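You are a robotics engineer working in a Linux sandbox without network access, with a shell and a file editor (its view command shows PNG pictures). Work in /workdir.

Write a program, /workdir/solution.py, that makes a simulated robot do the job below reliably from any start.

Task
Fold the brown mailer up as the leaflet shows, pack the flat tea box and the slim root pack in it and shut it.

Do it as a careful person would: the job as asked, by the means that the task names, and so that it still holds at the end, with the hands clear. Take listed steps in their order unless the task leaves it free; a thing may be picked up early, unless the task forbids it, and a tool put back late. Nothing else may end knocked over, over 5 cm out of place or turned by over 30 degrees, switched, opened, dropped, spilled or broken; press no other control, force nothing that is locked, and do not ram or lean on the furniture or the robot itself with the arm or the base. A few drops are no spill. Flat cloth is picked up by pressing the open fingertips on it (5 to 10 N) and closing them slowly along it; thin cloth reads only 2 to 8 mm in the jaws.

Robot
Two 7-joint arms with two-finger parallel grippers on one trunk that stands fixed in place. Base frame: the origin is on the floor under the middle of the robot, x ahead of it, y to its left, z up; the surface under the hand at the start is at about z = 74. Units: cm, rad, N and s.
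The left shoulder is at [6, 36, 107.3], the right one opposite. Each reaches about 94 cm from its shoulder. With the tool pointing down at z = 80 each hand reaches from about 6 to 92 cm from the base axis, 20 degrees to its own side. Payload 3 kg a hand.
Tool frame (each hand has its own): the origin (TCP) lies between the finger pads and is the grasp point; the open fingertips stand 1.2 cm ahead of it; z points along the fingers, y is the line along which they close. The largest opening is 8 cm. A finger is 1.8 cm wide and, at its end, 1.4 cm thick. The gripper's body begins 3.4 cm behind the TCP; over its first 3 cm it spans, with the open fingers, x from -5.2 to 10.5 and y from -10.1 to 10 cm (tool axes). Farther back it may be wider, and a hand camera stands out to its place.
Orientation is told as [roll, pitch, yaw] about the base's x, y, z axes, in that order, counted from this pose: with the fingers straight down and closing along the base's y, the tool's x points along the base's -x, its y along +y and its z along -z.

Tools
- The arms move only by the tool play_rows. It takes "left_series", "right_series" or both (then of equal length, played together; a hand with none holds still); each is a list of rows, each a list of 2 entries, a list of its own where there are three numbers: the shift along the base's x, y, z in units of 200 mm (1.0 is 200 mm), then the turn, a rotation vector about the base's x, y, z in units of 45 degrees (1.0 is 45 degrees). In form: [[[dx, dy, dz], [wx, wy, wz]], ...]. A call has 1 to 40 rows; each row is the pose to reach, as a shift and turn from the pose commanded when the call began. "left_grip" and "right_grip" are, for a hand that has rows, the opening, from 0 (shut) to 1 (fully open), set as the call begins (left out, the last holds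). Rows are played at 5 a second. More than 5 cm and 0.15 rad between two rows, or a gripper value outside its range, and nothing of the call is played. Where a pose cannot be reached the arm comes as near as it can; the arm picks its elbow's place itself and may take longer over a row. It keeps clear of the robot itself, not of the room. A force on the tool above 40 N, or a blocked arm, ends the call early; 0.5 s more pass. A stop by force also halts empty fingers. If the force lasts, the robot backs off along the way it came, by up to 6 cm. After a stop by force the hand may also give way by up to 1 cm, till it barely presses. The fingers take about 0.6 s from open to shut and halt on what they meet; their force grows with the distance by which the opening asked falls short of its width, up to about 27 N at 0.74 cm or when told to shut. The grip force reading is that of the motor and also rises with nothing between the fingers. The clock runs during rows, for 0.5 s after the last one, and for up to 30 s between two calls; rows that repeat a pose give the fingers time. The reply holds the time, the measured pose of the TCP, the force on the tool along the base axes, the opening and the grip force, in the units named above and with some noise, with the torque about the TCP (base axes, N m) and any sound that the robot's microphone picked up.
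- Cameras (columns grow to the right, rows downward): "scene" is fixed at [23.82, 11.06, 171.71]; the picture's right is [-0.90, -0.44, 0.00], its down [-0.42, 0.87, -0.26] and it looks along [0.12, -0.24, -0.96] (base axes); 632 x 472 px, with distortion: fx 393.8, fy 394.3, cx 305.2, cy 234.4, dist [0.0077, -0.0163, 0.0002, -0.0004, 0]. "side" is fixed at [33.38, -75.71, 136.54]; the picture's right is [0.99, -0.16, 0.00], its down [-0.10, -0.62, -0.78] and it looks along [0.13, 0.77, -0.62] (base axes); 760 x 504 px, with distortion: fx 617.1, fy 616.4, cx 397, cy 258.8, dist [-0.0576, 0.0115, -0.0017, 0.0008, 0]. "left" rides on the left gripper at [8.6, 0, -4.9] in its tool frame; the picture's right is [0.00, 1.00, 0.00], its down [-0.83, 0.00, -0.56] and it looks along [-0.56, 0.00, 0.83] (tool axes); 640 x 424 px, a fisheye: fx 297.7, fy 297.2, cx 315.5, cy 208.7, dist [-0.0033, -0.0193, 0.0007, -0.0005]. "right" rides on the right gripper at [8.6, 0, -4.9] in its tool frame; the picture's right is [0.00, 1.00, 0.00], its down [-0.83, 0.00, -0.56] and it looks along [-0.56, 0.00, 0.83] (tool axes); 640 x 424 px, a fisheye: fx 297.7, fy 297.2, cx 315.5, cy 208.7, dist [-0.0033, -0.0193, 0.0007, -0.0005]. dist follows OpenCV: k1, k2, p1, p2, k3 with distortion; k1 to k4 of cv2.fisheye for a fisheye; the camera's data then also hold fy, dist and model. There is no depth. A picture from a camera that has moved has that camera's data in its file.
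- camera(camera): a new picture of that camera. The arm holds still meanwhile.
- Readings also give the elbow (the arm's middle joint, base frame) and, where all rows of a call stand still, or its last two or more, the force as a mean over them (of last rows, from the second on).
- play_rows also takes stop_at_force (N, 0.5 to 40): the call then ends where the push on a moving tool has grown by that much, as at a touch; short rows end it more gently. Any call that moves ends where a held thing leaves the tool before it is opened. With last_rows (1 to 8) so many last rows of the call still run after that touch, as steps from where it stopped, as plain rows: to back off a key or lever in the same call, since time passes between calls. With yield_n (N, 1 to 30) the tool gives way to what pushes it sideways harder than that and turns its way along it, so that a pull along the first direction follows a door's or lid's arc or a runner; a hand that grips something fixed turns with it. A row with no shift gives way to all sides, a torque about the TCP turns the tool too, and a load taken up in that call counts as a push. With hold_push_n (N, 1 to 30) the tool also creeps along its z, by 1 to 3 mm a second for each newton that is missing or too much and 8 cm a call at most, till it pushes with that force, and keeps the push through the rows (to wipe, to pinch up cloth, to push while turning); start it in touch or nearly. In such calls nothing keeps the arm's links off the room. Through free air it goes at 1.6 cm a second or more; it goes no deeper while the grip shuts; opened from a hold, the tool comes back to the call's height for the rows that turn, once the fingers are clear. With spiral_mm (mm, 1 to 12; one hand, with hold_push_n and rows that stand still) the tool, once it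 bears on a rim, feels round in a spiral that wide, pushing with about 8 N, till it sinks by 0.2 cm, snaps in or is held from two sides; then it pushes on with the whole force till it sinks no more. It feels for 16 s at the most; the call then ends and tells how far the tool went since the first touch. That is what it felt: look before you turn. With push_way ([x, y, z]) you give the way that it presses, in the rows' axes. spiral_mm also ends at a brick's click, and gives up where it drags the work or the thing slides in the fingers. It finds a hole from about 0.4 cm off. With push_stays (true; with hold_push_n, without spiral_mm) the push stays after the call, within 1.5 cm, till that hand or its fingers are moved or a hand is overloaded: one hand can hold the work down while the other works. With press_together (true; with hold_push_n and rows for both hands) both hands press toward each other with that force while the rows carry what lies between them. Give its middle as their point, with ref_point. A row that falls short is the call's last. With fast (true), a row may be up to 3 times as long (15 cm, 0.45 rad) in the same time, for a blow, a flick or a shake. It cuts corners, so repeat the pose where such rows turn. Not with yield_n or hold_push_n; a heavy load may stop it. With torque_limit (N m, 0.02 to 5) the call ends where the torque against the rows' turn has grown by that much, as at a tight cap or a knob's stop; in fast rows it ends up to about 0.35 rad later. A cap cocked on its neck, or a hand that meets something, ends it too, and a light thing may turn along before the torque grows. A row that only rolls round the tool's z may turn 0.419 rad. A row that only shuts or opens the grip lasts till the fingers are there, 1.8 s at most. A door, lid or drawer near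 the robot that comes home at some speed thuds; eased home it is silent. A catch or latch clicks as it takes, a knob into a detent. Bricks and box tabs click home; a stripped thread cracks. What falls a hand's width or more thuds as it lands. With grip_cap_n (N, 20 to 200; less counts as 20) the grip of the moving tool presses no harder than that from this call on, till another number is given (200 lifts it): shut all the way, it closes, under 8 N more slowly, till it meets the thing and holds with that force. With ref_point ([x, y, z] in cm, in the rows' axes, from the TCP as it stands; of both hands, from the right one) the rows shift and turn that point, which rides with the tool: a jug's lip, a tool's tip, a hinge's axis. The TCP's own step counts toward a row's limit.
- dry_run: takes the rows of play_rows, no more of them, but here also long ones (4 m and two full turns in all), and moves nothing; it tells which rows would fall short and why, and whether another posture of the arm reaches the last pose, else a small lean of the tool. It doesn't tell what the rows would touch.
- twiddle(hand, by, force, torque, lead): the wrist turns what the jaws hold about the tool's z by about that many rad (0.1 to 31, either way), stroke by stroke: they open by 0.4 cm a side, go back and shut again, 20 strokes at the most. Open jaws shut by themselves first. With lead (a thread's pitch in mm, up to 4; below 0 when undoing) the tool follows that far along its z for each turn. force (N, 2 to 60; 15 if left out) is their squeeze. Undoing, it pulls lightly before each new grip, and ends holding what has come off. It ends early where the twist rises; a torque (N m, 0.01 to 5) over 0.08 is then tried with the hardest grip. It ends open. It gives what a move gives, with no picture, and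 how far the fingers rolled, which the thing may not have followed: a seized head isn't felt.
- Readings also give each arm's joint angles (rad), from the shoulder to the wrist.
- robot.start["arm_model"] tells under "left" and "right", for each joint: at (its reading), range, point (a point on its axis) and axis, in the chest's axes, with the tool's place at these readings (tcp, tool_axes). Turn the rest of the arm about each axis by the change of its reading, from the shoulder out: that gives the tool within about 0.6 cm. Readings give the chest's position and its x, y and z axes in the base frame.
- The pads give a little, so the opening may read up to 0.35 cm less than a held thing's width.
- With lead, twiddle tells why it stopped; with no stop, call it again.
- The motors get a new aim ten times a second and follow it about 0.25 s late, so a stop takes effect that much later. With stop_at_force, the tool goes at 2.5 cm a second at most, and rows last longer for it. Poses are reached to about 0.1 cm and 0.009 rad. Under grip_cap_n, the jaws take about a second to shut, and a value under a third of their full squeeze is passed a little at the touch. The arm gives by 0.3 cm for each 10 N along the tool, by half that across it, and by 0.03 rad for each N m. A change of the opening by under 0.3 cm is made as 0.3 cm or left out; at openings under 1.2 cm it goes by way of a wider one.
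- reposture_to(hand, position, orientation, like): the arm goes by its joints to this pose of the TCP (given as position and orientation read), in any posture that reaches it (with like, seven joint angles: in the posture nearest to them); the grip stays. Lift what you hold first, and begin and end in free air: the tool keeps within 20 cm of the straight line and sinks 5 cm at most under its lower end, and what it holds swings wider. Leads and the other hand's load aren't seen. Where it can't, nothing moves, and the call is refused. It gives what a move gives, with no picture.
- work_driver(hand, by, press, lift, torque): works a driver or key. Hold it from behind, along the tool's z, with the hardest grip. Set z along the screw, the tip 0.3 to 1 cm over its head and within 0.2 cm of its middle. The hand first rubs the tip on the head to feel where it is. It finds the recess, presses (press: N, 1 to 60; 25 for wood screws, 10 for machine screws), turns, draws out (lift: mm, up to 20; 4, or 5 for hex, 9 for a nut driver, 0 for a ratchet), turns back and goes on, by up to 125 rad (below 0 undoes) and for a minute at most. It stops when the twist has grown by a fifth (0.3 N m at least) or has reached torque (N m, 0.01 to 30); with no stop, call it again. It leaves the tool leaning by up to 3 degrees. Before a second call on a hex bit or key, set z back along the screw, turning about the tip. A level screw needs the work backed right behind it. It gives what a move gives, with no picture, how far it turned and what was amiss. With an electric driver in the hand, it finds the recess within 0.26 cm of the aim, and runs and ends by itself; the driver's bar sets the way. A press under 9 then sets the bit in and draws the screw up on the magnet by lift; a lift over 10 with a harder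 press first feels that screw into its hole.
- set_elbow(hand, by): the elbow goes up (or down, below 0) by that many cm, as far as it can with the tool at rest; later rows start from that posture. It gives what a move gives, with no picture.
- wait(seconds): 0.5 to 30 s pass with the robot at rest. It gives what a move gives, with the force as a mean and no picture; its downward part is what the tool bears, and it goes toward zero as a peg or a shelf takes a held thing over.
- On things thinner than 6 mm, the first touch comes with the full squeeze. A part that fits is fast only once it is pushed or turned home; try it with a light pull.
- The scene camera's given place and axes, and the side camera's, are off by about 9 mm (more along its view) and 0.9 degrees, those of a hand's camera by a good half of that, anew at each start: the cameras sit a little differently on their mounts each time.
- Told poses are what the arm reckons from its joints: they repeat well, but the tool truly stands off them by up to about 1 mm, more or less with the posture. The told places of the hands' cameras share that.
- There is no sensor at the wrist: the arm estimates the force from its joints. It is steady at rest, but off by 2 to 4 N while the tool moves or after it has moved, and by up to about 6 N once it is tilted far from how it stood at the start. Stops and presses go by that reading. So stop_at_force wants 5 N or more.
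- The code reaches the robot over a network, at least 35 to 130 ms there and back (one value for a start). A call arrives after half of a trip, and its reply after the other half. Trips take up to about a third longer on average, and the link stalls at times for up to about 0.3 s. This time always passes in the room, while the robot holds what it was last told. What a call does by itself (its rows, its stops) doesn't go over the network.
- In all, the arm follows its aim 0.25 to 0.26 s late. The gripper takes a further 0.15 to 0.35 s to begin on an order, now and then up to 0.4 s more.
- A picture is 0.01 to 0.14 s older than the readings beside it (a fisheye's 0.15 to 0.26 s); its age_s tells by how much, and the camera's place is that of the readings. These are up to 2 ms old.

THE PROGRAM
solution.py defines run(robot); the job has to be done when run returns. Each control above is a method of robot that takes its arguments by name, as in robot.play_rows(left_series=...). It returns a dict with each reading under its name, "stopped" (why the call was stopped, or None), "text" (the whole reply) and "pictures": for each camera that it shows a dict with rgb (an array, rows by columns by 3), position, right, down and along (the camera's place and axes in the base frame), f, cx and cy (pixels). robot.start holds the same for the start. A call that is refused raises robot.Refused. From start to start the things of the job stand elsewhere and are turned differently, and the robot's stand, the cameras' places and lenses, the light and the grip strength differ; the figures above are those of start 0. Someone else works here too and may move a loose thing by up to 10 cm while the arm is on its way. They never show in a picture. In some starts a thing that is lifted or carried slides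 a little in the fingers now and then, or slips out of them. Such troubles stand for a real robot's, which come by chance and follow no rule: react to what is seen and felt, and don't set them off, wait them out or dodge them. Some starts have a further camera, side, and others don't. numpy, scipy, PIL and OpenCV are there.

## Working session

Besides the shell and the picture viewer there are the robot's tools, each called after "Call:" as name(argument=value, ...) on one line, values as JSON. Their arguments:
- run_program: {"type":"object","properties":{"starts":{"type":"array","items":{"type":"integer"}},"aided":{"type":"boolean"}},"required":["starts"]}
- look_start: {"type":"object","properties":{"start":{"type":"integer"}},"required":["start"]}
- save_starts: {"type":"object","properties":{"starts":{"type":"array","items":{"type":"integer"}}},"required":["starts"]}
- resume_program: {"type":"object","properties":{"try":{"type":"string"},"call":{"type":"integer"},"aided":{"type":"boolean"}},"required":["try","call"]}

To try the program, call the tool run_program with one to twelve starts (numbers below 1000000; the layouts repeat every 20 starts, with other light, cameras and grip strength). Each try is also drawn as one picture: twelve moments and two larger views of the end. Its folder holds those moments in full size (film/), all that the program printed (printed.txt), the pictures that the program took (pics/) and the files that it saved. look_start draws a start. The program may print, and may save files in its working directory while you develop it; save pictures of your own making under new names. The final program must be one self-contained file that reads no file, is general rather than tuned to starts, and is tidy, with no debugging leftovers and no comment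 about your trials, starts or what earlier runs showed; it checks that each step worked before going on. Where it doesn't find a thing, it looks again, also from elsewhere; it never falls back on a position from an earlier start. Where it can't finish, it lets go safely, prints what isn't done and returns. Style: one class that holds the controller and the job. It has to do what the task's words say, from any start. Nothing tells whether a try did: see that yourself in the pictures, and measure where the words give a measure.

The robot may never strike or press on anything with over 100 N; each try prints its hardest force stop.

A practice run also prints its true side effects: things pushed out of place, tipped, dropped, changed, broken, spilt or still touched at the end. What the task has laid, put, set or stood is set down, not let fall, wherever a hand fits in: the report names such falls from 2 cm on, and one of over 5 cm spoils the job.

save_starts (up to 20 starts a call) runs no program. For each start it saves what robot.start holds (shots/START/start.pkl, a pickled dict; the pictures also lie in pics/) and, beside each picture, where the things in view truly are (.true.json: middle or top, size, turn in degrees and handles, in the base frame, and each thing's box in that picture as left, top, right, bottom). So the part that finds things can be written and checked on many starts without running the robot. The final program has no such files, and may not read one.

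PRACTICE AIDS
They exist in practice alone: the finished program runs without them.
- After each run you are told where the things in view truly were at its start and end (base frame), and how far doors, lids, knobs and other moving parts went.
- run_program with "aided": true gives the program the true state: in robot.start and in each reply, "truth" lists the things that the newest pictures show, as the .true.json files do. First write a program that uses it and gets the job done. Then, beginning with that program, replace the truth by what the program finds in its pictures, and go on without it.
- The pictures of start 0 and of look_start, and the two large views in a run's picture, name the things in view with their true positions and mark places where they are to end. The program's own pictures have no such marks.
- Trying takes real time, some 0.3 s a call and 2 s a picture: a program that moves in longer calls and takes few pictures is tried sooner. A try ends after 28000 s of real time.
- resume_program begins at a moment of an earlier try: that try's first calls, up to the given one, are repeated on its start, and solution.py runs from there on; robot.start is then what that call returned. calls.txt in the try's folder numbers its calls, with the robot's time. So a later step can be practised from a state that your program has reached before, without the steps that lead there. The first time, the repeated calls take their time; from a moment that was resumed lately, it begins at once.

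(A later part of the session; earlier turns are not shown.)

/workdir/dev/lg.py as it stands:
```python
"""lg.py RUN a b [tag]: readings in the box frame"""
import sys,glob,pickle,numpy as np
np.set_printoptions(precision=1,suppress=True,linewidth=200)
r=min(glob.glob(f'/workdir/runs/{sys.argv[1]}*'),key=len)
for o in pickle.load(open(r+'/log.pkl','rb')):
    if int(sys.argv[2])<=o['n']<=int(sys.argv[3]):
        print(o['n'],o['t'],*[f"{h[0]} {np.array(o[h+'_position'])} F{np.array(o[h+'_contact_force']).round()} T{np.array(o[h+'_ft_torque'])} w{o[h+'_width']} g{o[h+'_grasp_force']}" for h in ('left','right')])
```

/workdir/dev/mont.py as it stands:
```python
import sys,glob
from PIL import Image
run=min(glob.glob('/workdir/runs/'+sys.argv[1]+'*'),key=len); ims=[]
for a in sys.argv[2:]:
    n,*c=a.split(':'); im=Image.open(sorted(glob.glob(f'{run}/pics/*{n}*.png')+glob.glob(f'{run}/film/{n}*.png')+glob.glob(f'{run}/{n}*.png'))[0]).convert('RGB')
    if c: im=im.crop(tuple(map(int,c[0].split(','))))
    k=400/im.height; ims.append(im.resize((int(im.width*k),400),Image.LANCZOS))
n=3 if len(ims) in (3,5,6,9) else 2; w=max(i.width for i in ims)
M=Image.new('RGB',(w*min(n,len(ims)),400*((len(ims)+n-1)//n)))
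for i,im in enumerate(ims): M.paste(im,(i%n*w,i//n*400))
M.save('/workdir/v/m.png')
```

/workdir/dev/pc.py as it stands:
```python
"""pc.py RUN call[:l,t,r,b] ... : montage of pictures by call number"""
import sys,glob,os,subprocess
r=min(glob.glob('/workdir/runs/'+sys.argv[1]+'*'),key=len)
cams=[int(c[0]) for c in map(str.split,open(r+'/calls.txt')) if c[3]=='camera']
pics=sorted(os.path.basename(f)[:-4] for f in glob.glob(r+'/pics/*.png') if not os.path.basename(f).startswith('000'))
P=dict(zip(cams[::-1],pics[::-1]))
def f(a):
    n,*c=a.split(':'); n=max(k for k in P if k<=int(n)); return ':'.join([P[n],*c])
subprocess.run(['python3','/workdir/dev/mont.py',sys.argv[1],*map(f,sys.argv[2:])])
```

Call:
run_program(starts=[52,54,46,58,42,63], aided=true)

```text
start 52: the program ran to its end; ended at 929 s after 506 calls; force stops 0; side effects: none; picture: runs/089_start52/film.png
truly, at the start (base frame, cm): brown mailer middle [45.7, -14.4, 74.1], turned -129.0 degrees; flat tea box middle [42.8, -36.9, 74.8], turned 176.0 degrees; brown mailer inside top [46.0, -14.7, 74.3], turned -129.0 degrees; slim root pack middle [58.4, 11.7, 74.8], turned 59.0 degrees; brown mailer right back ear middle [45.5, -26.4, 74.1], turned to 0.0 degrees (shut 90.0, open 0.0); brown mailer right inner wall middle [35.1, -27.7, 74.1], turned to -0.0 degrees (shut 90.0, open 0.0); brown mailer right wall top middle [37.0, -25.2, 74.1], turned to -0.0 degrees (shut 90.0, open 0.0); brown mailer right outer wall middle [39.0, -22.8, 74.1], turned to -0.0 degrees (shut 90.0, open 0.0); brown mailer right lid wing middle [51.8, -30.5, 74.1], turned to 0.0 degrees (shut 90.0, open 0.0); brown mailer right front ear middle [34.0, -17.2, 74.1], turned to -0.0 degrees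 (shut 90.0, open 0.0); brown mailer back wall middle [51.6, -19.1, 74.1], turned to -0.0 degrees (shut 90.0, open 0.0); brown mailer lid middle [57.3, -23.7, 74.1], turned to -0.0 degrees (shut 90.0, open 0.0); brown mailer left inner wall middle [56.3, -1.1, 74.1], turned to -0.0 degrees (shut 90.0, open 0.0); brown mailer left wall top middle [54.4, -3.6, 74.1], turned to -0.0 degrees (shut 90.0, open 0.0); brown mailer left front ear middle [45.9, -2.4, 74.1], turned to -0.0 degrees (shut 90.0, open 0.0); brown mailer left outer wall middle [52.4, -6.0, 74.1], turned to -0.0 degrees (shut 90.0, open 0.0)
truly, at the end (base frame, cm): brown mailer middle [45.9, -0.9, 74.1], turned -96.0 degrees; flat tea box middle [46.0, -0.9, 75.1], turned -96.0 degrees; brown mailer inside top [46.3, -1.0, 74.3], turned -96.0 degrees; slim root pack middle [46.2, -1.2, 76.8], turned 83.0 degrees; folded yellow t-shirt middle [62.1, 47.9, 76.9], turned -95.0 degrees; muslin middle [57.3, -51.7, 75.8], its own corners [[66.4, -53.9, 74.5], [63.0, -46.9, 74.1], [50.0, -44.5, 74.1], [53.2, -61.1, 74.1]], 23% lying open; folded yellow t-shirt middle [63.9, 48.3, 74.9], turned -97.0 degrees; brown mailer right wall top middle [45.1, -8.4, 79.9], turned to 90.5 degrees (shut 90.0, open 0.0); brown mailer right outer wall middle [45.1, -8.8, 77.0], turned to 89.5 degrees (shut 90.0, open 0.0); brown mailer right back ear middle [47.7, -8.7, 76.8], turned to 89.4 degrees (shut 90.0, open 0.0); brown mailer left wall top middle [46.7, 6.5, 79.8], turned to 94.3 degrees (shut 90.0, open 0.0); brown mailer right inner wall middle [45.2, -8.0, 77.1], turned to 88.8 degrees (shut 90.0, open 0.0); brown mailer right lid wing middle [45.4, -7.5, 77.6], turned to 93.3 degrees (shut 90.0, open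 0.0); brown mailer right front ear middle [42.5, -8.1, 76.9], turned to 89.4 degrees (shut 90.0, open 0.0); basket middle [41.7, -71.2, 76.5], turned -96.0 degrees; brown mailer left outer wall middle [46.7, 6.9, 77.0], turned to 89.5 degrees (shut 90.0, open 0.0)
truly, parts that move: brown mailer right back ear turns from 90 (shut) to 0 (open) degrees: 0 at the start, -10.7 to 140.4 on the way, 89.4 at the end; brown mailer right inner wall turns from 90 (shut) to 0 (open) degrees: -0 at the start, -0 to 111.1 on the way, 88.8 at the end; brown mailer right wall top turns from 90 (shut) to 0 (open) degrees: -0 at the start, -2.7 to 98.6 on the way, 90.5 at the end; brown mailer right outer wall turns from 90 (shut) to 0 (open) degrees: -0 at the start, -0 to 90.4 on the way, 89.5 at the end; brown mailer right lid wing turns from 90 (shut) to 0 (open) degrees: 0 at the start, 0 to 161.4 on the way, 93.3 at the end; brown mailer right front ear turns from 90 (shut) to 0 (open) degrees: -0 at the start, -6.9 to 153.3 on the way, 89.4 at the end; brown mailer back wall turns from 90 (shut) to 0 (open) degrees: -0 at the start, -6.9 to 139.9 on the way, 91.3 at the end; brown mailer lid turns from 90 (shut) to 0 (open) degrees: -0 at the start, -123.7 to 91.5 on the way, 91.5 at the end
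pack the root pack: it is not to be seen
pack the root pack: it has slipped out of the fingers
ALL DONE

start 54: the program ran to its end; ended at 769 s after 426 calls; force stops 0; side effects: none; picture: runs/089_start54/film.png
truly, at the start (base frame, cm): brown mailer middle [44.5, -4.6, 74.1], turned -162.0 degrees; flat tea box middle [35.3, -33.4, 74.8], turned -31.0 degrees; brown mailer inside top [44.6, -5.0, 74.3], turned -162.0 degrees; slim root pack middle [41.2, 25.3, 74.8], turned -9.0 degrees; brown mailer tuck flap middle [51.3, -25.3, 74.1], turned to -0.0 degrees (shut 90.0, open 0.0); muslin middle [51.0, -44.6, 75.8], its own corners [[60.2, -46.0, 74.5], [56.2, -39.3, 74.1], [43.1, -38.1, 74.1], [47.8, -54.3, 74.1]], 23% lying open; brown mailer lid middle [49.1, -18.7, 74.1], turned to -0.0 degrees (shut 90.0, open 0.0); brown mailer right lid wing middle [40.8, -21.4, 74.1], turned to 0.0 degrees (shut 90.0, open 0.0); brown mailer left lid wing middle [57.4, -16.0, 74.1], turned to 0.0 degrees (shut 90.0, open 0.0); leaflet middle [73.8, 2.2, 87.3], turned -77.0 degrees; brown mailer back wall middle [46.8, -11.8, 74.1], turned to -0.0 degrees (shut 90.0, open 0.0); brown mailer right back ear middle [37.8, -14.5, 74.1], turned to 0.0 degrees (shut 90.0, open 0.0); brown mailer left front ear middle [51.3, 5.3, 74.1], turned to -0.0 degrees (shut 90.0, open 0.0); brown mailer left back ear middle [55.8, -8.7, 74.1], turned to 0.0 degrees (shut 90.0, open 0.0); brown mailer left inner wall middle [60.7, 0.6, 74.1], turned to -0.0 degrees (shut 90.0, open 0.0); brown mailer left wall top middle [57.7, -0.3, 74.1], turned to -0.0 degrees (shut 90.0, open 0.0)
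truly, at the end (base frame, cm): brown mailer middle [45.9, -12.3, 74.1], turned -91.0 degrees; flat tea box middle [46.0, -12.6, 75.1], turned -91.0 degrees; brown mailer inside top [46.3, -12.3, 74.3], turned -91.0 degrees; slim root pack middle [46.1, -12.4, 76.8], turned -91.0 degrees; muslin middle [51.0, -44.6, 75.7], its own corners [[60.2, -45.9, 74.5], [56.2, -39.3, 74.1], [43.4, -37.1, 74.1], [47.8, -54.3, 74.1]], 23% lying open; folded yellow t-shirt middle [46.5, 55.1, 76.9], turned -89.0 degrees; brown mailer right wall top middle [45.7, -19.8, 79.9], turned to 90.3 degrees (shut 90.0, open 0.0); folded yellow t-shirt middle [48.2, 55.6, 74.9], turned -92.0 degrees; brown mailer right outer wall middle [45.7, -20.2, 77.0], turned to 89.5 degrees (shut 90.0, open 0.0); brown mailer right lid wing middle [45.9, -18.9, 77.6], turned to 92.9 degrees (shut 90.0, open 0.0); brown mailer right inner wall middle [45.7, -19.5, 77.1], turned to 89.0 degrees (shut 90.0, open 0.0); brown mailer lid middle [45.9, -12.3, 79.6], turned to 91.5 degrees (shut 90.0, open 0.0); brown mailer back wall middle [50.4, -12.4, 77.0], turned to 91.2 degrees (shut 90.0, open 0.0); brown mailer tuck flap middle [41.5, -12.2, 76.9], turned to 88.0 degrees (shut 90.0, open 0.0); brown mailer front wall middle [41.2, -12.2, 77.0], turned to 89.2 degrees (shut 90.0, open 0.0); basket middle [37.3, -65.5, 76.5], turned -90.0 degrees
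truly, parts that move: brown mailer tuck flap turns from 90 (shut) to 0 (open) degrees: -0 at the start, -0 to 126.8 on the way, 88 at the end; brown mailer lid turns from 90 (shut) to 0 (open) degrees: -0 at the start, -124 to 91.5 on the way, 91.5 at the end; brown mailer right lid wing turns from 90 (shut) to 0 (open) degrees: 0 at the start, 0 to 160.8 on the way, 92.9 at the end; brown mailer left lid wing turns from 90 (shut) to 0 (open) degrees: 0 at the start, -1.3 to 161.1 on the way, 93 at the end; brown mailer back wall turns from 90 (shut) to 0 (open) degrees: -0 at the start, -7.6 to 139.8 on the way, 91.2 at the end; brown mailer right back ear turns from 90 (shut) to 0 (open) degrees: 0 at the start, -10.4 to 140 on the way, 89.4 at the end; brown mailer left front ear turns from 90 (shut) to 0 (open) degrees: -0 at the start, -8.2 to 157.6 on the way, 89.4 at the end; brown mailer left back ear turns from 90 (shut) to 0 (open) degrees: 0 at the start, -10.4 to 153.4 on the way, 89.4 at the end
ALL DONE

start 46: the program ran to its end; ended at 768 s after 430 calls; force stops 1, the hardest at 40 N; side effects: none; picture: runs/089_start46/film.png
truly, at the start (base frame, cm): brown mailer middle [39.9, 6.3, 74.1], turned -73.0 degrees; flat tea box middle [41.6, -23.1, 74.8], turned 170.0 degrees; brown mailer inside top [40.3, 6.4, 74.3], turned -73.0 degrees; slim root pack middle [31.0, 31.3, 74.8], turned -119.0 degrees; brown mailer left inner wall middle [34.9, 22.5, 74.1], turned to -0.0 degrees (shut 90.0, open 0.0); brown mailer left back ear middle [44.1, 17.5, 74.1], turned to 0.0 degrees (shut 90.0, open 0.0); brown mailer left wall top middle [35.8, 19.5, 74.1], turned to -0.0 degrees (shut 90.0, open 0.0); brown mailer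 left lid wing middle [51.4, 19.0, 74.1], turned to 0.0 degrees (shut 90.0, open 0.0); brown mailer left outer wall middle [36.7, 16.5, 74.1], turned to -0.0 degrees (shut 90.0, open 0.0); brown mailer right inner wall middle [44.9, -9.9, 74.1], turned to -0.0 degrees (shut 90.0, open 0.0); brown mailer right wall top middle [44.0, -7.0, 74.1], turned to -0.0 degrees (shut 90.0, open 0.0); muslin middle [50.6, -37.8, 75.8], its own corners [[59.9, -38.9, 74.5], [55.6, -32.3, 74.1], [42.4, -31.6, 74.1], [47.7, -47.6, 74.1]], 23% lying open; brown mailer right outer wall middle [43.0, -3.9, 74.1], turned to -0.0 degrees (shut 90.0, open 0.0); brown mailer right back ear middle [49.7, -0.6, 74.1], turned to 0.0 degrees (shut 90.0, open 0.0); brown mailer left front ear middle [30.1, 13.2, 74.1], turned to -0.0 degrees (shut 90.0, open 0.0); brown mailer back wall middle [47.1, 8.5, 74.1], turned to -0.0 degrees (shut 90.0, open 0.0)
truly, at the end (base frame, cm): brown mailer middle [44.9, 0.4, 74.1], turned -87.0 degrees; flat tea box middle [44.9, 0.4, 75.1], turned 93.0 degrees; brown mailer inside top [45.3, 0.4, 74.3], turned -87.0 degrees; slim root pack middle [45.2, 1.0, 76.8], turned -86.0 degrees; muslin middle [50.6, -37.8, 75.8], its own corners [[59.9, -38.9, 74.5], [55.6, -32.3, 74.1], [42.4, -31.6, 74.1], [47.7, -47.6, 74.1]], 23% lying open; folded yellow t-shirt middle [42.6, 61.6, 76.9], turned -87.0 degrees; steel platter middle [55.1, -58.7, 75.2], turned -88.0 degrees; basket middle [37.6, -59.2, 76.5], turned -88.0 degrees; folded yellow t-shirt middle [44.3, 62.2, 74.9], turned -90.0 degrees; brown mailer left wall top middle [44.5, 7.9, 79.9], turned to 90.1 degrees (shut 90.0, open 0.0); brown mailer right wall top middle [45.3, -7.1, 79.8], turned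 to 91.1 degrees (shut 90.0, open 0.0); brown mailer left outer wall middle [44.4, 8.2, 77.0], turned to 89.5 degrees (shut 90.0, open 0.0); brown mailer left back ear middle [47.0, 8.1, 76.8], turned to 89.4 degrees (shut 90.0, open 0.0); brown mailer left inner wall middle [44.5, 7.5, 77.1], turned to 89.1 degrees (shut 90.0, open 0.0); brown mailer left lid wing middle [44.7, 7.1, 77.6], turned to 89.6 degrees (shut 90.0, open 0.0); brown mailer right outer wall middle [45.3, -7.4, 77.0], turned to 89.5 degrees (shut 90.0, open 0.0)
truly, parts that move: brown mailer left inner wall turns from 90 (shut) to 0 (open) degrees: -0 at the start, -0 to 109 on the way, 89.1 at the end; brown mailer left back ear turns from 90 (shut) to 0 (open) degrees: 0 at the start, -10.2 to 138.6 on the way, 89.4 at the end; brown mailer left wall top turns from 90 (shut) to 0 (open) degrees: -0 at the start, -2.6 to 98.2 on the way, 90.1 at the end; brown mailer left lid wing turns from 90 (shut) to 0 (open) degrees: 0 at the start, 0 to 161.3 on the way, 89.6 at the end; brown mailer left outer wall turns from 90 (shut) to 0 (open) degrees: -0 at the start, -0 to 90.5 on the way, 89.5 at the end; brown mailer right inner wall turns from 90 (shut) to 0 (open) degrees: -0 at the start, -0 to 108.5 on the way, 88.1 at the end; brown mailer right wall top turns from 90 (shut) to 0 (open) degrees: -0 at the start, -3.2 to 99.1 on the way, 91.1 at the end; brown mailer right outer wall turns from 90 (shut) to 0 (open) degrees: -0 at the start, -0 to 90.5 on the way, 89.5 at the end
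ALL DONE

start 58: the program ran to its end; ended at 778 s after 426 calls; force stops 0; side effects: none; picture: runs/089_start58/film.png
truly, at the start (base frame, cm): brown mailer middle [42.0, 3.2, 74.1], turned -107.0 degrees; flat tea box middle [43.3, -25.8, 74.8], turned 24.0 degrees; brown mailer inside top [42.4, 3.1, 74.3], turned -107.0 degrees; slim root pack middle [32.5, 27.4, 74.8], turned 57.0 degrees; leaflet middle [77.4, -11.3, 87.3], turned -89.0 degrees; brown mailer left inner wall middle [47.1, 19.4, 74.1], turned to -0.0 degrees (shut 90.0, open 0.0); brown mailer right lid wing middle [53.5, -9.6, 74.1], turned to 0.0 degrees (shut 90.0, open 0.0); brown mailer left wall top middle [46.2, 16.5, 74.1], turned to -0.0 degrees (shut 90.0, open 0.0); brown mailer tuck flap middle [62.8, -3.3, 74.1], turned to -0.0 degrees (shut 90.0, open 0.0); brown mailer left outer wall middle [45.2, 13.4, 74.1], turned to -0.0 degrees (shut 90.0, open 0.0); brown mailer right back ear middle [46.2, -8.0, 74.1], turned to 0.0 degrees (shut 90.0, open 0.0); brown mailer left back ear middle [51.9, 10.1, 74.1], turned to 0.0 degrees (shut 90.0, open 0.0); brown mailer lid middle [56.2, -1.2, 74.1], turned to -0.0 degrees (shut 90.0, open 0.0); muslin middle [48.7, -40.4, 75.8], its own corners [[57.9, -41.8, 74.5], [53.9, -35.1, 74.1], [40.8, -33.8, 74.1], [45.4, -50.1, 74.1]], 23% lying open; brown mailer left front ear middle [37.9, 14.5, 74.1], turned to -0.0 degrees (shut 90.0, open 0.0); brown mailer left lid wing middle [58.8, 7.1, 74.1], turned to 0.0 degrees (shut 90.0, open 0.0)
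truly, at the end (base frame, cm): brown mailer middle [44.0, 0.8, 74.1], turned -89.0 degrees; flat tea box middle [44.0, 0.8, 75.1], turned 90.0 degrees; brown mailer inside top [44.4, 0.8, 74.3], turned -89.0 degrees; slim root pack middle [44.3, 0.2, 76.8], turned 91.0 degrees; muslin middle [48.7, -40.4, 75.8], its own corners [[57.9, -41.8, 74.5], [53.9, -35.1, 74.1], [40.8, -33.8, 74.1], [45.4, -50.1, 74.1]], 23% lying open; folded yellow t-shirt middle [44.6, 59.3, 76.9], turned -89.0 degrees; folded yellow t-shirt middle [46.3, 59.8, 74.9], turned -92.0 degrees; steel platter middle [52.4, -61.4, 75.2], turned -91.0 degrees; basket middle [34.9, -61.2, 76.5], turned -91.0 degrees; brown mailer left wall top middle [43.9, 8.3, 79.9], turned to 90.4 degrees (shut 90.0, open 0.0); brown mailer right wall top middle [44.1, -6.7, 79.8], turned to 90.9 degrees (shut 90.0, open 0.0); brown mailer left outer wall middle [43.9, 8.6, 77.0], turned to 89.5 degrees (shut 90.0, open 0.0); brown mailer left back ear middle [46.4, 8.3, 76.8], turned to 89.4 degrees (shut 90.0, open 0.0); brown mailer left inner wall middle [43.9, 7.9, 77.1], turned to 88.9 degrees (shut 90.0, open 0.0); brown mailer left lid wing middle [44.0, 7.4, 77.6], turned to 92.3 degrees (shut 90.0, open 0.0); brown mailer left front ear middle [41.2, 8.3, 76.9], turned to 89.4 degrees (shut 90.0, open 0.0)
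truly, parts that move: brown mailer left inner wall turns from 90 (shut) to 0 (open) degrees: -0 at the start, -0 to 111.5 on the way, 88.9 at the end; brown mailer right lid wing turns from 90 (shut) to 0 (open) degrees: 0 at the start, -1.5 to 160.8 on the way, 88.9 at the end; brown mailer left wall top turns from 90 (shut) to 0 (open) degrees: -0 at the start, -2.8 to 98.1 on the way, 90.4 at the end; brown mailer tuck flap turns from 90 (shut) to 0 (open) degrees: -0 at the start, -0 to 127.5 on the way, 88.1 at the end; brown mailer left outer wall turns from 90 (shut) to 0 (open) degrees: -0 at the start, -0.1 to 90.4 on the way, 89.5 at the end; brown mailer right back ear turns from 90 (shut) to 0 (open) degrees: 0 at the start, -10.7 to 156.2 on the way, 89.4 at the end; brown mailer left back ear turns from 90 (shut) to 0 (open) degrees: 0 at the start, -10.7 to 139.5 on the way, 89.4 at the end; brown mailer lid turns from 90 (shut) to 0 (open) degrees: -0 at the start, -124 to 91.5 on the way, 91.5 at the end
ALL DONE

start 42: the program ran to its end; ended at 733 s after 400 calls; force stops 0; side effects: none; picture: runs/089_start42/film.png
truly, at the start (base frame, cm): brown mailer middle [48.1, -16.5, 74.1], turned -141.0 degrees; flat tea box middle [44.0, -39.9, 74.8], turned 117.0 degrees; brown mailer inside top [48.3, -16.8, 74.3], turned -141.0 degrees; slim root pack middle [48.6, 15.6, 74.8], turned 154.0 degrees; brown mailer left front ear middle [50.8, -4.8, 74.1], turned to -0.0 degrees (shut 90.0, open 0.0); brown mailer left wall top middle [58.8, -7.7, 74.1], turned to -0.0 degrees (shut 90.0, open 0.0); brown mailer left inner wall middle [61.2, -5.7, 74.1], turned to -0.0 degrees (shut 90.0, open 0.0); brown mailer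 front wall middle [43.4, -10.7, 74.1], turned to 0.0 degrees (shut 90.0, open 0.0); brown mailer left outer wall middle [56.4, -9.7, 74.1], turned to -0.0 degrees (shut 90.0, open 0.0); brown mailer right lid wing middle [50.7, -33.5, 74.1], turned to 0.0 degrees (shut 90.0, open 0.0); brown mailer right back ear middle [45.4, -28.2, 74.1], turned to 0.0 degrees (shut 90.0, open 0.0); brown mailer lid middle [57.5, -28.0, 74.1], turned to -0.0 degrees (shut 90.0, open 0.0); brown mailer tuck flap middle [61.9, -33.3, 74.1], turned to -0.0 degrees (shut 90.0, open 0.0); brown mailer back wall middle [52.8, -22.3, 74.1], turned to -0.0 degrees (shut 90.0, open 0.0); muslin middle [59.8, -51.7, 75.8], its own corners [[68.9, -53.5, 74.5], [65.2, -46.6, 74.1], [52.2, -44.7, 74.1], [56.1, -61.2, 74.1]], 23% lying open; brown mailer right outer wall middle [39.8, -23.2, 74.1], turned to -0.0 degrees (shut 90.0, open 0.0)
truly, at the end (base frame, cm): brown mailer middle [45.8, -0.6, 74.1], turned -94.0 degrees; flat tea box middle [46.2, -0.6, 75.1], turned 86.0 degrees; brown mailer inside top [46.2, -0.7, 74.3], turned -94.0 degrees; slim root pack middle [46.0, -1.0, 76.8], turned 86.0 degrees; folded yellow t-shirt middle [60.6, 48.1, 76.9], turned -92.0 degrees; muslin middle [59.8, -51.7, 75.8], its own corners [[68.9, -53.5, 74.5], [65.2, -46.6, 74.1], [52.2, -44.7, 74.1], [56.1, -61.2, 74.1]], 23% lying open; folded yellow t-shirt middle [62.4, 48.5, 74.9], turned -95.0 degrees; brown mailer right wall top middle [45.3, -8.2, 79.9], turned to 89.4 degrees (shut 90.0, open 0.0); brown mailer right lid wing middle [57.1, -10.1, 78.2], turned to -1.3 degrees (shut 90.0, open 0.0); brown mailer left wall top middle [46.2, 6.9, 79.9], turned to 89.1 degrees (shut 90.0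, open 0.0); brown mailer right back ear middle [49.5, -8.4, 77.5], turned to 89.1 degrees (shut 90.0, open 0.0); brown mailer right outer wall middle [45.3, -8.5, 77.0], turned to 89.5 degrees (shut 90.0, open 0.0); brown mailer right inner wall middle [45.3, -7.8, 77.1], turned to 89.9 degrees (shut 90.0, open 0.0); brown mailer right front ear middle [42.6, -8.0, 76.9], turned to 89.4 degrees (shut 90.0, open 0.0); brown mailer left outer wall middle [46.2, 7.2, 77.0], turned to 89.5 degrees (shut 90.0, open 0.0); basket middle [45.0, -71.8, 76.5], turned -93.0 degrees
truly, parts that move: brown mailer left front ear turns from 90 (shut) to 0 (open) degrees: -0 at the start, -7.5 to 151.4 on the way, 89.4 at the end; brown mailer left wall top turns from 90 (shut) to 0 (open) degrees: -0 at the start, -3.2 to 90.3 on the way, 89.1 at the end; brown mailer left inner wall turns from 90 (shut) to 0 (open) degrees: -0 at the start, -0 to 109.2 on the way, 90.2 at the end; brown mailer front wall turns from 90 (shut) to 0 (open) degrees: 0 at the start, 0 to 138.3 on the way, 89.4 at the end; brown mailer left outer wall turns from 90 (shut) to 0 (open) degrees: -0 at the start, -0 to 90.8 on the way, 89.5 at the end; brown mailer right lid wing turns from 90 (shut) to 0 (open) degrees: 0 at the start, -1.6 to 0 on the way, -1.3 at the end; brown mailer right back ear turns from 90 (shut) to 0 (open) degrees: 0 at the start, -8.1 to 140.8 on the way, 89.1 at the end; brown mailer lid turns from 90 (shut) to 0 (open) degrees: -0 at the start, -123.1 to -0 on the way, -71 at the end
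fold the right wing: the card is not between the fingers
fold the right wing: the card is not between the fingers
fold the right wing: the card is not between the fingers
EXC ['rest_of_job:1314', 'see_through:1309', 'see_through:1231', 'attempt:1204', 'act:1307'] ValueError: no retry fold the right wing

start 63: the program ran to its end; ended at 798 s after 441 calls; force stops 1, the hardest at 40 N; side effects: none; picture: runs/089_start63/film.png
truly, at the start (base frame, cm): brown mailer middle [49.5, 6.9, 74.1], turned -18.0 degrees; flat tea box middle [47.6, -12.0, 74.8], turned -146.0 degrees; brown mailer inside top [49.7, 7.2, 74.3], turned -18.0 degrees; slim root pack middle [39.8, 36.9, 74.8], turned 113.0 degrees; brown mailer front wall middle [47.2, -0.2, 74.1], turned to 0.0 degrees (shut 90.0, open 0.0); brown mailer right front ear middle [56.2, -3.1, 74.1], turned to -0.0 degrees (shut 90.0, open 0.0); brown mailer left front ear middle [38.2, 2.9, 74.1], turned to -0.0 degrees (shut 90.0, open 0.0); brown mailer tuck flap middle [56.4, 27.6, 74.1], turned to -0.0 degrees (shut 90.0, open 0.0); brown mailer right outer wall middle [59.7, 3.5, 74.1], turned to -0.0 degrees (shut 90.0, open 0.0); brown mailer right wall top middle [62.7, 2.5, 74.1], turned to -0.0 degrees (shut 90.0, open 0.0); brown mailer lid middle [54.2, 21.0, 74.1], turned to -0.0 degrees (shut 90.0, open 0.0); brown mailer left outer wall middle [39.4, 10.2, 74.1], turned to -0.0 degrees (shut 90.0, open 0.0); brown mailer right inner wall middle [65.7, 1.5, 74.1], turned to -0.0 degrees (shut 90.0, open 0.0); leaflet middle [80.5, 22.4, 87.3], turned -83.0 degrees; brown mailer left lid wing middle [45.9, 23.7, 74.1], turned to 0.0 degrees (shut 90.0, open 0.0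); brown mailer right lid wing middle [62.5, 18.2, 74.1], turned to 0.0 degrees (shut 90.0, open 0.0)
truly, at the end (base frame, cm): brown mailer middle [45.7, 1.2, 74.1], turned -85.0 degrees; flat tea box middle [45.7, 1.1, 75.1], turned -85.0 degrees; brown mailer inside top [46.1, 1.2, 74.3], turned -85.0 degrees; slim root pack middle [46.0, 1.0, 76.8], turned 95.0 degrees; basket middle [50.1, -49.8, 76.5], turned -85.0 degrees; muslin middle [61.8, -27.8, 75.8], its own corners [[71.1, -28.3, 74.5], [66.5, -22.0, 74.1], [53.3, -22.0, 74.1], [59.5, -37.7, 74.1]], 23% lying open; steel platter middle [67.5, -48.3, 75.2], turned -85.0 degrees; brown mailer left wall top middle [45.0, 8.7, 79.8], turned to 90.6 degrees (shut 90.0, open 0.0); folded yellow t-shirt middle [48.2, 71.1, 76.9], turned -84.0 degrees; brown mailer left outer wall middle [44.9, 9.0, 77.0], turned to 89.5 degrees (shut 90.0, open 0.0); brown mailer left back ear middle [47.5, 8.9, 76.8], turned to 89.4 degrees (shut 90.0, open 0.0); brown mailer right wall top middle [46.4, -6.3, 79.9], turned to 90.2 degrees (shut 90.0, open 0.0); brown mailer left inner wall middle [45.0, 8.3, 77.1], turned to 88.7 degrees (shut 90.0, open 0.0); brown mailer left lid wing middle [45.2, 7.8, 77.6], turned to 92.9 degrees (shut 90.0, open 0.0); brown mailer left front ear middle [42.3, 8.4, 76.9], turned to 89.4 degrees (shut 90.0, open 0.0); folded yellow t-shirt middle [49.8, 71.7, 74.9], turned -86.0 degrees
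truly, parts that move: brown mailer front wall turns from 90 (shut) to 0 (open) degrees: 0 at the start, 0 to 138.8 on the way, 89.1 at the end; brown mailer right front ear turns from 90 (shut) to 0 (open) degrees: -0 at the start, -8.5 to 155.7 on the way, 89.4 at the end; brown mailer left front ear turns from 90 (shut) to 0 (open) degrees: -0 at the start, -8.5 to 152.7 on the way, 89.4 at the end; brown mailer tuck flap turns from 90 (shut) to 0 (open) degrees: -0 at the start, -0 to 126.7 on the way, 88.1 at the end; brown mailer right outer wall turns from 90 (shut) to 0 (open) degrees: -0 at the start, -0 to 90.5 on the way, 89.5 at the end; brown mailer right wall top turns from 90 (shut) to 0 (open) degrees: -0 at the start, -3.1 to 99.2 on the way, 90.2 at the end; brown mailer lid turns from 90 (shut) to 0 (open) degrees: -0 at the start, -123.9 to 91.5 on the way, 91.5 at the end; brown mailer left outer wall turns from 90 (shut) to 0 (open) degrees: -0 at the start, -0 to 90.4 on the way, 89.5 at the end
ALL DONE
```

```bash
cd /workdir && cp -r src src_089; sed -n '/KEEP 3/,$p' runs/089_start42/notes.txt | cut -c1-170; for s in 46 63; do grep -h -B1 ">>" runs/089_start$s/notes.txt | grep -v click | grep -B1 ">>" | cut -c1-220; done
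```

```text
KEEP 3 178 342.5
184 ear e(-0.03,-0.08,0.6) Lfe151
186 rest e(0.07,-0.07,0.6) Lfe86
189 ear e(0.06,0.03,-0.4) Lbe139
191 rest e(0.07,-0.07,0.6) Lbe78
194 tipped e(0.37,-0.06,0.6) tilt16
199 hem e(-0.14,0.02,0.6) tilt1 Lo14 Lp14 Li26
201 up e(-0.04,0.02,0.6) tilt1 Lfe89 Lbe89 Lo90 Lp-3 Li1 Fr(-1,-1,8)
206 rest e(-0.04,0.02,0.6) tilt1 Lfe86 Lbe78 Lo48 Lp1 Li9
209 over e(0.17,-0.07,-0.4) Lfe99 Lbe91 Lo91 Lp66 Li19
211 down e(-0.03,-0.08,0.6) Lfe90 Lbe89 Lp90 Li48
213 2.2 1.9 2.14 77.4 e(0.07,-0.07,0.6) Li72
215 1.5 1.9 1.72 77.39 e(-0.03,-0.08,0.6) Lp78 Li90 Fl(1,-1,7)
217 1.5 2 1.64 77.4 e(-0.03,-0.08,0.6) Lo89 Li92 Fl(3,-2,5)
219 0 2 0.92 77.4 e(0.07,-0.07,0.6) Lp71 Li109 Fl(-2,-2,7)
221 0.8 2 0.94 77.41 e(-0.03,-0.08,0.6)
  >> 222 421.6 ['heard: click']
223 0.8 0.75 0.95 76.63 e(0.07,-0.07,0.6) Lp86 Li94 Fl(-3,-5,17)
225 2 1.6 1.95 76.83 e(0.07,-0.07,0.6) Li92
227 2 0.7 1.95 76.56 e(0.07,-0.07,0.6) Lbe91 Lp89 Li90 Fl(-4,-5,14)
236 flat e(0.07,-0.07,0.6) Lbe89 Rbe91 Fr(2,-2,20)
242 measured 2 0.002 90 69 -69 70 84 89 88 92 90 0 e(0.08,0.00,0.4) Rbe89
KEEP 4 242 451.9
244 tea box 0.90 43.75 -40.0 120 e(0.08,0.00,0.4)
246 tea box 0.98 44.0 -40.0 117 e(0.08,0.00,0.4)
248 track 0.99 [ 0. -0.  0.] e(0.08,0.00,0.4) tea(31.6,-1.4,0.8,29,t0) roo(-25.2,0.9,0.8,69,t0)
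255 track 0.99 [-0.  0.  0.] e(0.08,0.00,0.4) tea(-0.1,0.1,10.2,0,t0)
257 low 4.83 e(0.08,0.00,0.4) tea(-0.1,0.2,2.7,0,t0)
261 narrow 3.23 e(-0.01,-0.20,0.4) tea(-0.1,0.1,1.1,-1,t0)
275 measured 2 0.019 91 70 -69 69 0 e(0.12,0.07,0.7) tea(0.0,0.4,1.1,-0,t0)
275 track 0.97 [0.  0.4 2. ]
279 measured 2 0.006 91 69 -68 70 0 e(0.08,0.04,0.6)
KEEP 5 279 512.3
281 root pack 0.87 48.5 16.75 156 e(0.08,0.04,0.6)
283 root pack 0.83 48.5 16.75 156 e(0.08,0.04,0.6)
285 track 0.92 [0.2 0.  0. ] e(0.08,0.04,0.6)
292 track 0.79 [0.6 0.  0. ] e(0.08,0.04,0.6) roo(0.2,0.0,10.4,2,t0)
294 low 4.55 e(0.08,0.04,0.6) roo(0.3,0.0,3.0,2,t0)
298 narrow 3.15 e(0.08,0.04,0.6)
311 measured 2 0.009 91 70 -69 69 0 e(0.13,0.07,0.8)
311 track 0.82 [0.2 0.  3.7]
315 measured 2 0.002 91 69 -68 70 0 e(0.08,0.05,0.5)
KEEP 6 315 573.9
327 measured 2 0.003 90 69 -68 71 0 e(-0.01,0.06,0.3)
331 measured 2 0.004 90 69 -68 71 0 e(0.01,0.06,0.3) b72
KEEP 7 331 596.7
342 wing e(0.31,-0.03,-1.7) b60 l-94 Lw165 tea(0.3,0.5,1.2,-2,t0) roo(0.7,0.3,2.9,-2,t0) Fl(-8,1,4)
345 rest e(0.11,0.06,0.3) tilt1 l-71 Lw96 tea(-0.0,0.5,1.2,-1,t1) roo(0.4,0.3,2.9,-1,t1)
354 measured 2 0.005 91 59 -69 70 93 0 e(0.05,0.07,0.3)
KEEP 8 354 643.2
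fold the right wing: the card is not between the fingers
361 trouble e(0.06,-0.03,-0.7)
369 measured 2 0.005 90 59 -69 71 -1 0 e(0.04,0.08,-0.4)
fold the right wing: the card is not between the fingers
376 trouble e(0.05,-0.02,0.6)
384 measured 2 0.004 90 58 -69 71 -2 0 e(0.05,0.01,0.5)
fold the right wing: the card is not between the fingers
391 trouble e(-0.05,0.00,-0.5)
400 measured 2 0.005 90 58 -69 71 -2 0 e(-0.02,0.08,-0.4)
EXC ['rest_of_job:1314', 'see_through:1309', 'see_through:1231', 'attempt:1204', 'act:1307'] ValueError: no retry fold the right wing
155 1.5 2 1.74 77.38 e(0.06,0.05,0.4) Fl(8,2,4) Fr(2,2,14)
  >> 156 316.2 ['stopped in row 2 (right hand): the force on the tool passed its limit at 40 N (the readings are from after the stop); the commanded pose is now the me']
150 down e(0.16,0.04,0.2) Lp99 Li40 Fr(-1,0,19)
  >> 151 316.9 ['stopped in row 6 (left hand): the held thing left the tool; the commanded pose is now the measured one']
--
157 1.5 2 1.61 77.19 e(0.05,-0.05,0.2) Lp73 Li99 Fl(7,-0,-1) Fr(-2,-1,20)
  >> 158 322.0 ['stopped in row 2 (right hand): the force on the tool passed its limit at 40 N (the readings are from after the stop); the commanded pose is now the me']
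```

```bash
cd /workdir; sed -n '/KEEP 1 /,/KEEP 3/p' runs/089_start42/notes.txt | cut -c1-190; for r in runs/08[25679]_*; do echo -n "$(basename $r) "; grep -h -E " (drag|span|over) " $r/notes.txt | head -3 | cut -d' ' -f2- | tr '\n' '|' | cut -c1-230; echo; done
```

```text
KEEP 1 63 118.1
71 offer e(0.01,-0.11,0.0) tilt16 f51
76 creased e(0.02,-0.92,0.0) tilt35 f88 b-6 l-95 t127
86 press -0.60 e(0.13,0.08,0.0) f79 b7 l-11 t90 Fl(2,-5,16)
89 driven e(0.12,-0.02,0.0) b139 l-110 t48 Lbe-8 Rbe-8 Fl(3,-8,17) Fr(-1,5,4)
100 measured 2 0.002 79 73 -68 71 0 e(-0.02,0.01,-0.0) b74 l-70 t71 Lbe-1 Rbe-1
KEEP 2 100 210.5
107 measured 2 0.001 88 67 -68 71 0 e(0.01,0.00,-0.0) f88 b68
110 ear e(0.01,-0.10,-0.0) Rfe149
112 rest e(0.01,0.00,-0.0) Rfe84
115 ear e(0.01,0.00,-0.0) b72 Rbe141
117 rest e(0.01,0.00,-0.0) b68 Rbe79
120 tipped e(-0.19,-0.01,-0.0) tilt14 f79 Lo3 Lp4 Li4
125 hem e(-0.00,0.20,1.0) tilt1 f87 Lo1 Lp1 Li1 Ro14 Rp15 Ri27
127 up e(-0.11,0.30,1.0) Rfe89 Rbe89 Ro90 Rp-3 Ri2
132 rest e(0.11,0.01,-0.0) Rfe84 Rbe79 Ro48 Rp1 Ri10
136 drag e(0.11,-0.09,-0.0) b87 Rbe89
144 span e(-0.09,-0.00,-0.0) b74 Rbe79 Fl(-2,-4,12)
147 over e(-0.20,0.19,1.0) f85 b72 Rfe105 Rbe94 Ro91 Rp65 Ri21 Fl(-3,-4,12)
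149 down e(-0.20,0.19,1.0) Rfe89 Rbe89 Rp84 Ri56 Fl(-2,-4,12)
151 2.2 1.9 2.09 77.25 e(-0.20,0.19,1.0) Ro89 Rp87 Ri78 Fl(-3,-5,12)
  >> 152 313.5 ['stopped in row 5 (right hand): the held thing left the tool; the commanded pose is now the measured one']
154 1.5 1.9 1.39 77.25 e(-0.10,0.20,1.0) Rp72 Ri102 Fl(-4,-4,13)
156 1.5 2 1.34 77.25 e(-0.10,0.20,1.0) Fl(-4,-4,13)
158 0 2 0.92 77.26 e(-0.00,0.20,1.0) Rp69 Ri111 Fl(-2,-5,13)
160 0.8 2 0.92 77.26 e(-0.00,0.20,-0.0) Fl(-2,-4,14)
  >> 161 321.3 ['heard: click']
162 0.8 0.75 0.95 76.65 e(-0.00,0.20,1.0) Rp82 Ri98 Fl(-2,-1,13) Fr(4,-3,20)
164 2 1.6 1.95 76.8 e(-0.00,0.20,1.0) tilt1 f87 Fl(-2,-2,13)
166 2 0.7 1.95 76.59 e(-0.00,0.20,1.0) Rbe91 Rp87 Ri92 Fl(-1,-1,13) Fr(2,-1,19)
178 measured 2 0.003 89 69 -68 70 78 90 88 86 90 0 e(0.06,0.03,-0.4) f88 b70 Rbe89 Rp89 Ri90
KEEP 3 178 342.5
082_start0 drag e(-0.07,-0.02,-0.2) b88 Rbe90|span e(-0.07,0.07,0.8) l-80 Rbe83 Fl(-4,1,17)|over e(-0.07,0.07,0.8) Rfe90 Rbe90 Ro90 Rp66 Ri21 Fl(-4,2,17)|

082_start2 drag e(-0.06,0.05,0.2) b88 Rbe92|span e(-0.15,-0.05,0.2) b87 l-79 Rbe82 Fl(-1,-1,16)|over e(-0.16,0.05,0.2) Rfe90 Rbe90 Ro90 Rp64 Ri22 Fl(-2,-1,16)|

082_start5 drag e(-0.13,-0.06,-0.2) b88 Rbe90|span e(-0.13,-0.06,-0.2) l-83 Rbe82 Fl(-0,-1,18)|over e(-0.13,-0.06,-0.2) Rfe90 Rbe90 Ro90 Rp65 Ri20 Fl(-0,-1,19)|

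082_start8 drag e(-0.00,0.01,0.8) b88 Lbe90|span e(-0.00,0.01,-0.2) l-81 Lbe82 Fr(1,1,17)|over e(-0.00,0.01,-0.2) Lfe90 Lbe90 Lo90 Lp67 Li21 Fr(2,-0,17)|

085_start4 drag e(-0.10,-0.03,0.0) b89 Rbe91|span e(-0.09,-0.13,0.0) f88 b87 l-82 Rbe83 Fl(-1,-1,13)|over e(-0.09,-0.13,0.0) Rfe90 Rbe90 Ro90 Rp64 Ri22 Fl(-2,-1,13)|

086_start26 drag e(0.04,0.15,0.2) b89 Lbe89|span e(0.14,0.14,0.2) b87 l-83 Lbe83 Fr(2,1,19)|over e(0.14,0.14,0.2) Lbe90 Lo90 Lp64 Li22 Fr(2,1,20)|

086_start29 drag e(0.15,0.00,-0.3) tilt1 b88 l-69 Lbe88|span e(0.15,0.00,-0.3) l-83 Lbe83 Fr(-1,-2,16)|over e(0.15,0.00,-0.3) Lfe90 Lbe90 Lo90 Lp66 Li20 Fr(-0,-2,17)|

086_start30 drag e(-0.02,-0.15,0.2) b88 Lbe92|span e(0.08,-0.15,0.2) b86 l-81 Lbe82 Fr(2,1,21)|over e(0.08,-0.15,0.2) Lfe90 Lbe90 Lo90 Lp68 Li20 Fr(2,1,21)|

086_start31 drag e(-0.05,0.01,0.3) b86 Rbe87|span e(-0.15,0.01,-0.7) f85 b83 Rbe79 Fl(-2,-4,14)|over e(-0.15,0.01,0.3) Rfe92 Rbe91 Ro91 Rp66 Ri20 Fl(-1,-4,15)|

086_start33 drag e(0.16,0.10,-0.6) tilt1 b88 Lbe89|span e(0.26,-0.01,0.4) b84 l-74 Lbe80 Fr(1,-1,18)|over e(0.26,-0.01,-0.6) Lfe90 Lbe90 Lo90 Lp65 Li21 Fr(2,-1,17)|

086_start37 drag e(-0.02,0.08,0.2) b89 Rbe91|span e(-0.13,-0.02,-0.8) b86 l-76 Rbe81 Fl(-1,-0,13)|over e(-0.13,-0.02,0.2) Rfe90 Rbe90 Ro90 Rp65 Ri20 Fl(-1,-1,14)|

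087_start23 drag e(-0.07,-0.03,0.1) b89 Lbe92|span e(0.02,-0.04,0.1) l-82 Lbe84 Fr(3,-1,14)|over e(0.02,-0.04,0.1) Lfe90 Lbe90 Lo90 Lp66 Li19 Fr(3,-2,15)|

087_start27 drag e(-0.02,-0.06,0.2) b88 Lbe91|span e(0.08,-0.06,0.2) l-80 Lbe82 Fr(-1,0,18)|over e(0.08,-0.06,0.2) f88 Lfe90 Lbe90 Lo90 Lp66 Li20 Ri1 Fr(-1,-0,18)|

087_start32 drag e(0.03,-0.08,-0.2) b88 Rbe89|span e(-0.07,-0.09,-0.2) b86 l-78 Rbe82 Fl(-4,0,19)|over e(-0.17,-0.10,-0.2) Rfe90 Rbe90 Ro90 Rp65 Ri21 Fl(-5,0,19)|

087_start34 drag e(0.06,0.09,-0.1) b89 Rbe89|span e(-0.14,-0.01,-0.1) b86 l-81 Rbe82 Fl(1,-2,17)|over e(-0.14,-0.01,-0.1) Rfe90 Rbe90 Ro90 Rp66 Ri20 Fl(2,-2,17)|

087_start35 drag e(-0.02,0.04,0.4) b89 Lbe88|span e(0.08,0.04,0.4) b87 l-79 Lbe82 Fr(4,-0,17)|over e(0.08,0.04,0.4) Lfe90 Lbe90 Lo90 Lp65 Li21 Fr(4,-0,17)|

087_start36 drag e(0.02,0.02,-0.4) b89 Rbe90|span e(-0.08,0.01,-0.4) l-83 Rbe84 Fl(-1,-0,19)|over e(-0.08,0.01,-0.4) Rfe90 Rbe90 Ro90 Rp66 Ri20 Fl(-1,-0,18)|

087_start38 drag e(0.06,-0.00,-0.1) b89 Lbe91|span e(0.06,0.10,-1.1) l-84 Lbe84 Fr(2,1,19)|over e(0.06,0.10,-1.1) Lfe90 Lbe90 Lo90 Lp67 Li20 Fr(1,1,19)|

087_start39 drag e(0.03,-0.03,-0.5) b88 Rbe90|span e(-0.07,-0.04,-0.5) b85 l-80 Rbe81 Fl(-3,-0,14)|over e(-0.07,-0.04,-0.5) Rfe90 Rbe90 Ro90 Rp65 Ri20 Fl(-2,-0,14)|

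089_start42 drag e(0.11,-0.09,-0.0) b87 Rbe89|span e(-0.09,-0.00,-0.0) b74 Rbe79 Fl(-2,-4,12)|over e(-0.20,0.19,1.0) f85 b72 Rfe105 Rbe94 Ro91 Rp65 Ri21 Fl(-3,-4,12)|

089_start46 drag e(-0.04,0.06,0.4) b88 Lbe90|span e(0.06,0.05,0.4) b86 l-78 Lbe82 Fr(3,1,14)|over e(0.06,0.05,0.4) Lfe90 Lbe90 Lo90 Lp66 Li22 Fr(3,2,14)|

089_start52 drag e(-0.05,-0.05,-0.5) tilt1 b89 Rbe91|span e(-0.15,-0.06,-0.5) l-84 Rbe84 Fl(1,1,17)|over e(-0.15,-0.06,-0.5) f88 Rfe90 Rbe90 Ro90 Rp66 Ri21 Fl(-0,1,16)|

089_start54 drag e(-0.04,0.03,0.4) b88 Rbe88|span e(-0.04,0.03,0.4) l-79 Rbe83 Fl(1,1,13)|over e(-0.04,0.03,0.4) f88 b86 Rfe90 Rbe90 Ro90 Rp65 Ri22 Fl(0,0,14)|

089_start58 drag e(0.03,-0.00,0.3) b88 Lbe90|span e(0.13,-0.00,0.3) b86 l-79 Lbe81 Fr(3,2,18)|over e(0.13,-0.00,0.3) Lfe90 Lbe90 Lo90 Lp66 Li20 Fr(3,1,17)|

089_start63 drag e(0.06,0.05,0.2) b89 Lbe91|span e(0.15,-0.06,0.2) l-84 Lbe84 Fr(-0,-1,20)|over e(0.16,0.04,0.2) Lfe90 Lbe90 Lo90 Lp66 Li21 Fr(0,-0,20)|
```

```bash
cd /workdir && python3 dev/lg.py 089_start42 133 143 | cut -c1-210; grep -n " drag \| span " runs/089_start52/notes.txt | cut -c1-30; python3 dev/pc.py 089_start42 135 136:200,100,520,340 143 144:200,100,520,340
```

```text
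133 284.6 l [42.  -3.9 78. ] F[-2.  1. -0.] T[-0.3 -0.4  0. ] w0.29 g24.3 r [ 50.4 -16.6  81.6] F[-1.  1.  1.] T[-0.3  0.  -0.1] w0.0 g18.3
134 288.0 l [42.  -3.9 78. ] F[-2.  0. -0.] T[ 0.  -0.4 -0. ] w0.29 g24.0 r [ 48.4 -16.1  80.8] F[ 0. -0.  0.] T[-0.1  0.1  0.1] w0.0 g19.0
137 288.9 l [41.7 -3.8 78. ] F[-3.  0. -1.] T[-0.2 -0.5  0.1] w0.29 g24.1 r [ 48.4 -16.1  80.9] F[ 1. -0.  1.] T[-0.1  0.1  0.1] w0.0 g18.6
138 290.9 l [41.7 -3.8 78. ] F[-3.  1. -2.] T[-0.1 -0.5  0.2] w1.99 g0.1 r [ 48.4 -16.1  80.9] F[ 0. -0.  1.] T[-0.1  0.1  0.1] w0.0 g18.9
139 292.0 l [41.4 -2.3 81.7] F[-3.  1. -2.] T[-0.2 -0.3  0.1] w1.99 g0.0 r [ 48.4 -16.1  80.9] F[0. 0. 3.] T[-0.2  0.   0.1] w0.0 g18.6
140 293.6 l [46.  -2.8 82.4] F[-2.  1. -1.] T[-0.3 -0.3  0.1] w7.99 g0.0 r [ 48.4 -16.1  80.9] F[-0.  0.  4.] T[-0.1 -0.1 -0. ] w0.0 g18.6
141 297.3 l [46.8 -2.8 81.3] F[-4.  2. 14.] T[ 0.1 -0.2  0.2] w7.99 g0.6 r [ 48.4 -16.1  80.9] F[ 1. -0.  3.] T[-0.1 -0.1 -0. ] w0.0 g18.5
142 298.5 l [46.8 -2.8 81.2] F[-4.  2. 12.] T[-0.2  0.3 -0. ] w7.99 g0.7 r [ 48.8 -16.1  87.3] F[-0. -1. -0.] T[-0.1  0.1 -0.3] w0.0 g18.8
25:136 drag e(-0.05,-0.05,-0.5
26:144 span e(-0.15,-0.06,-0.5
```

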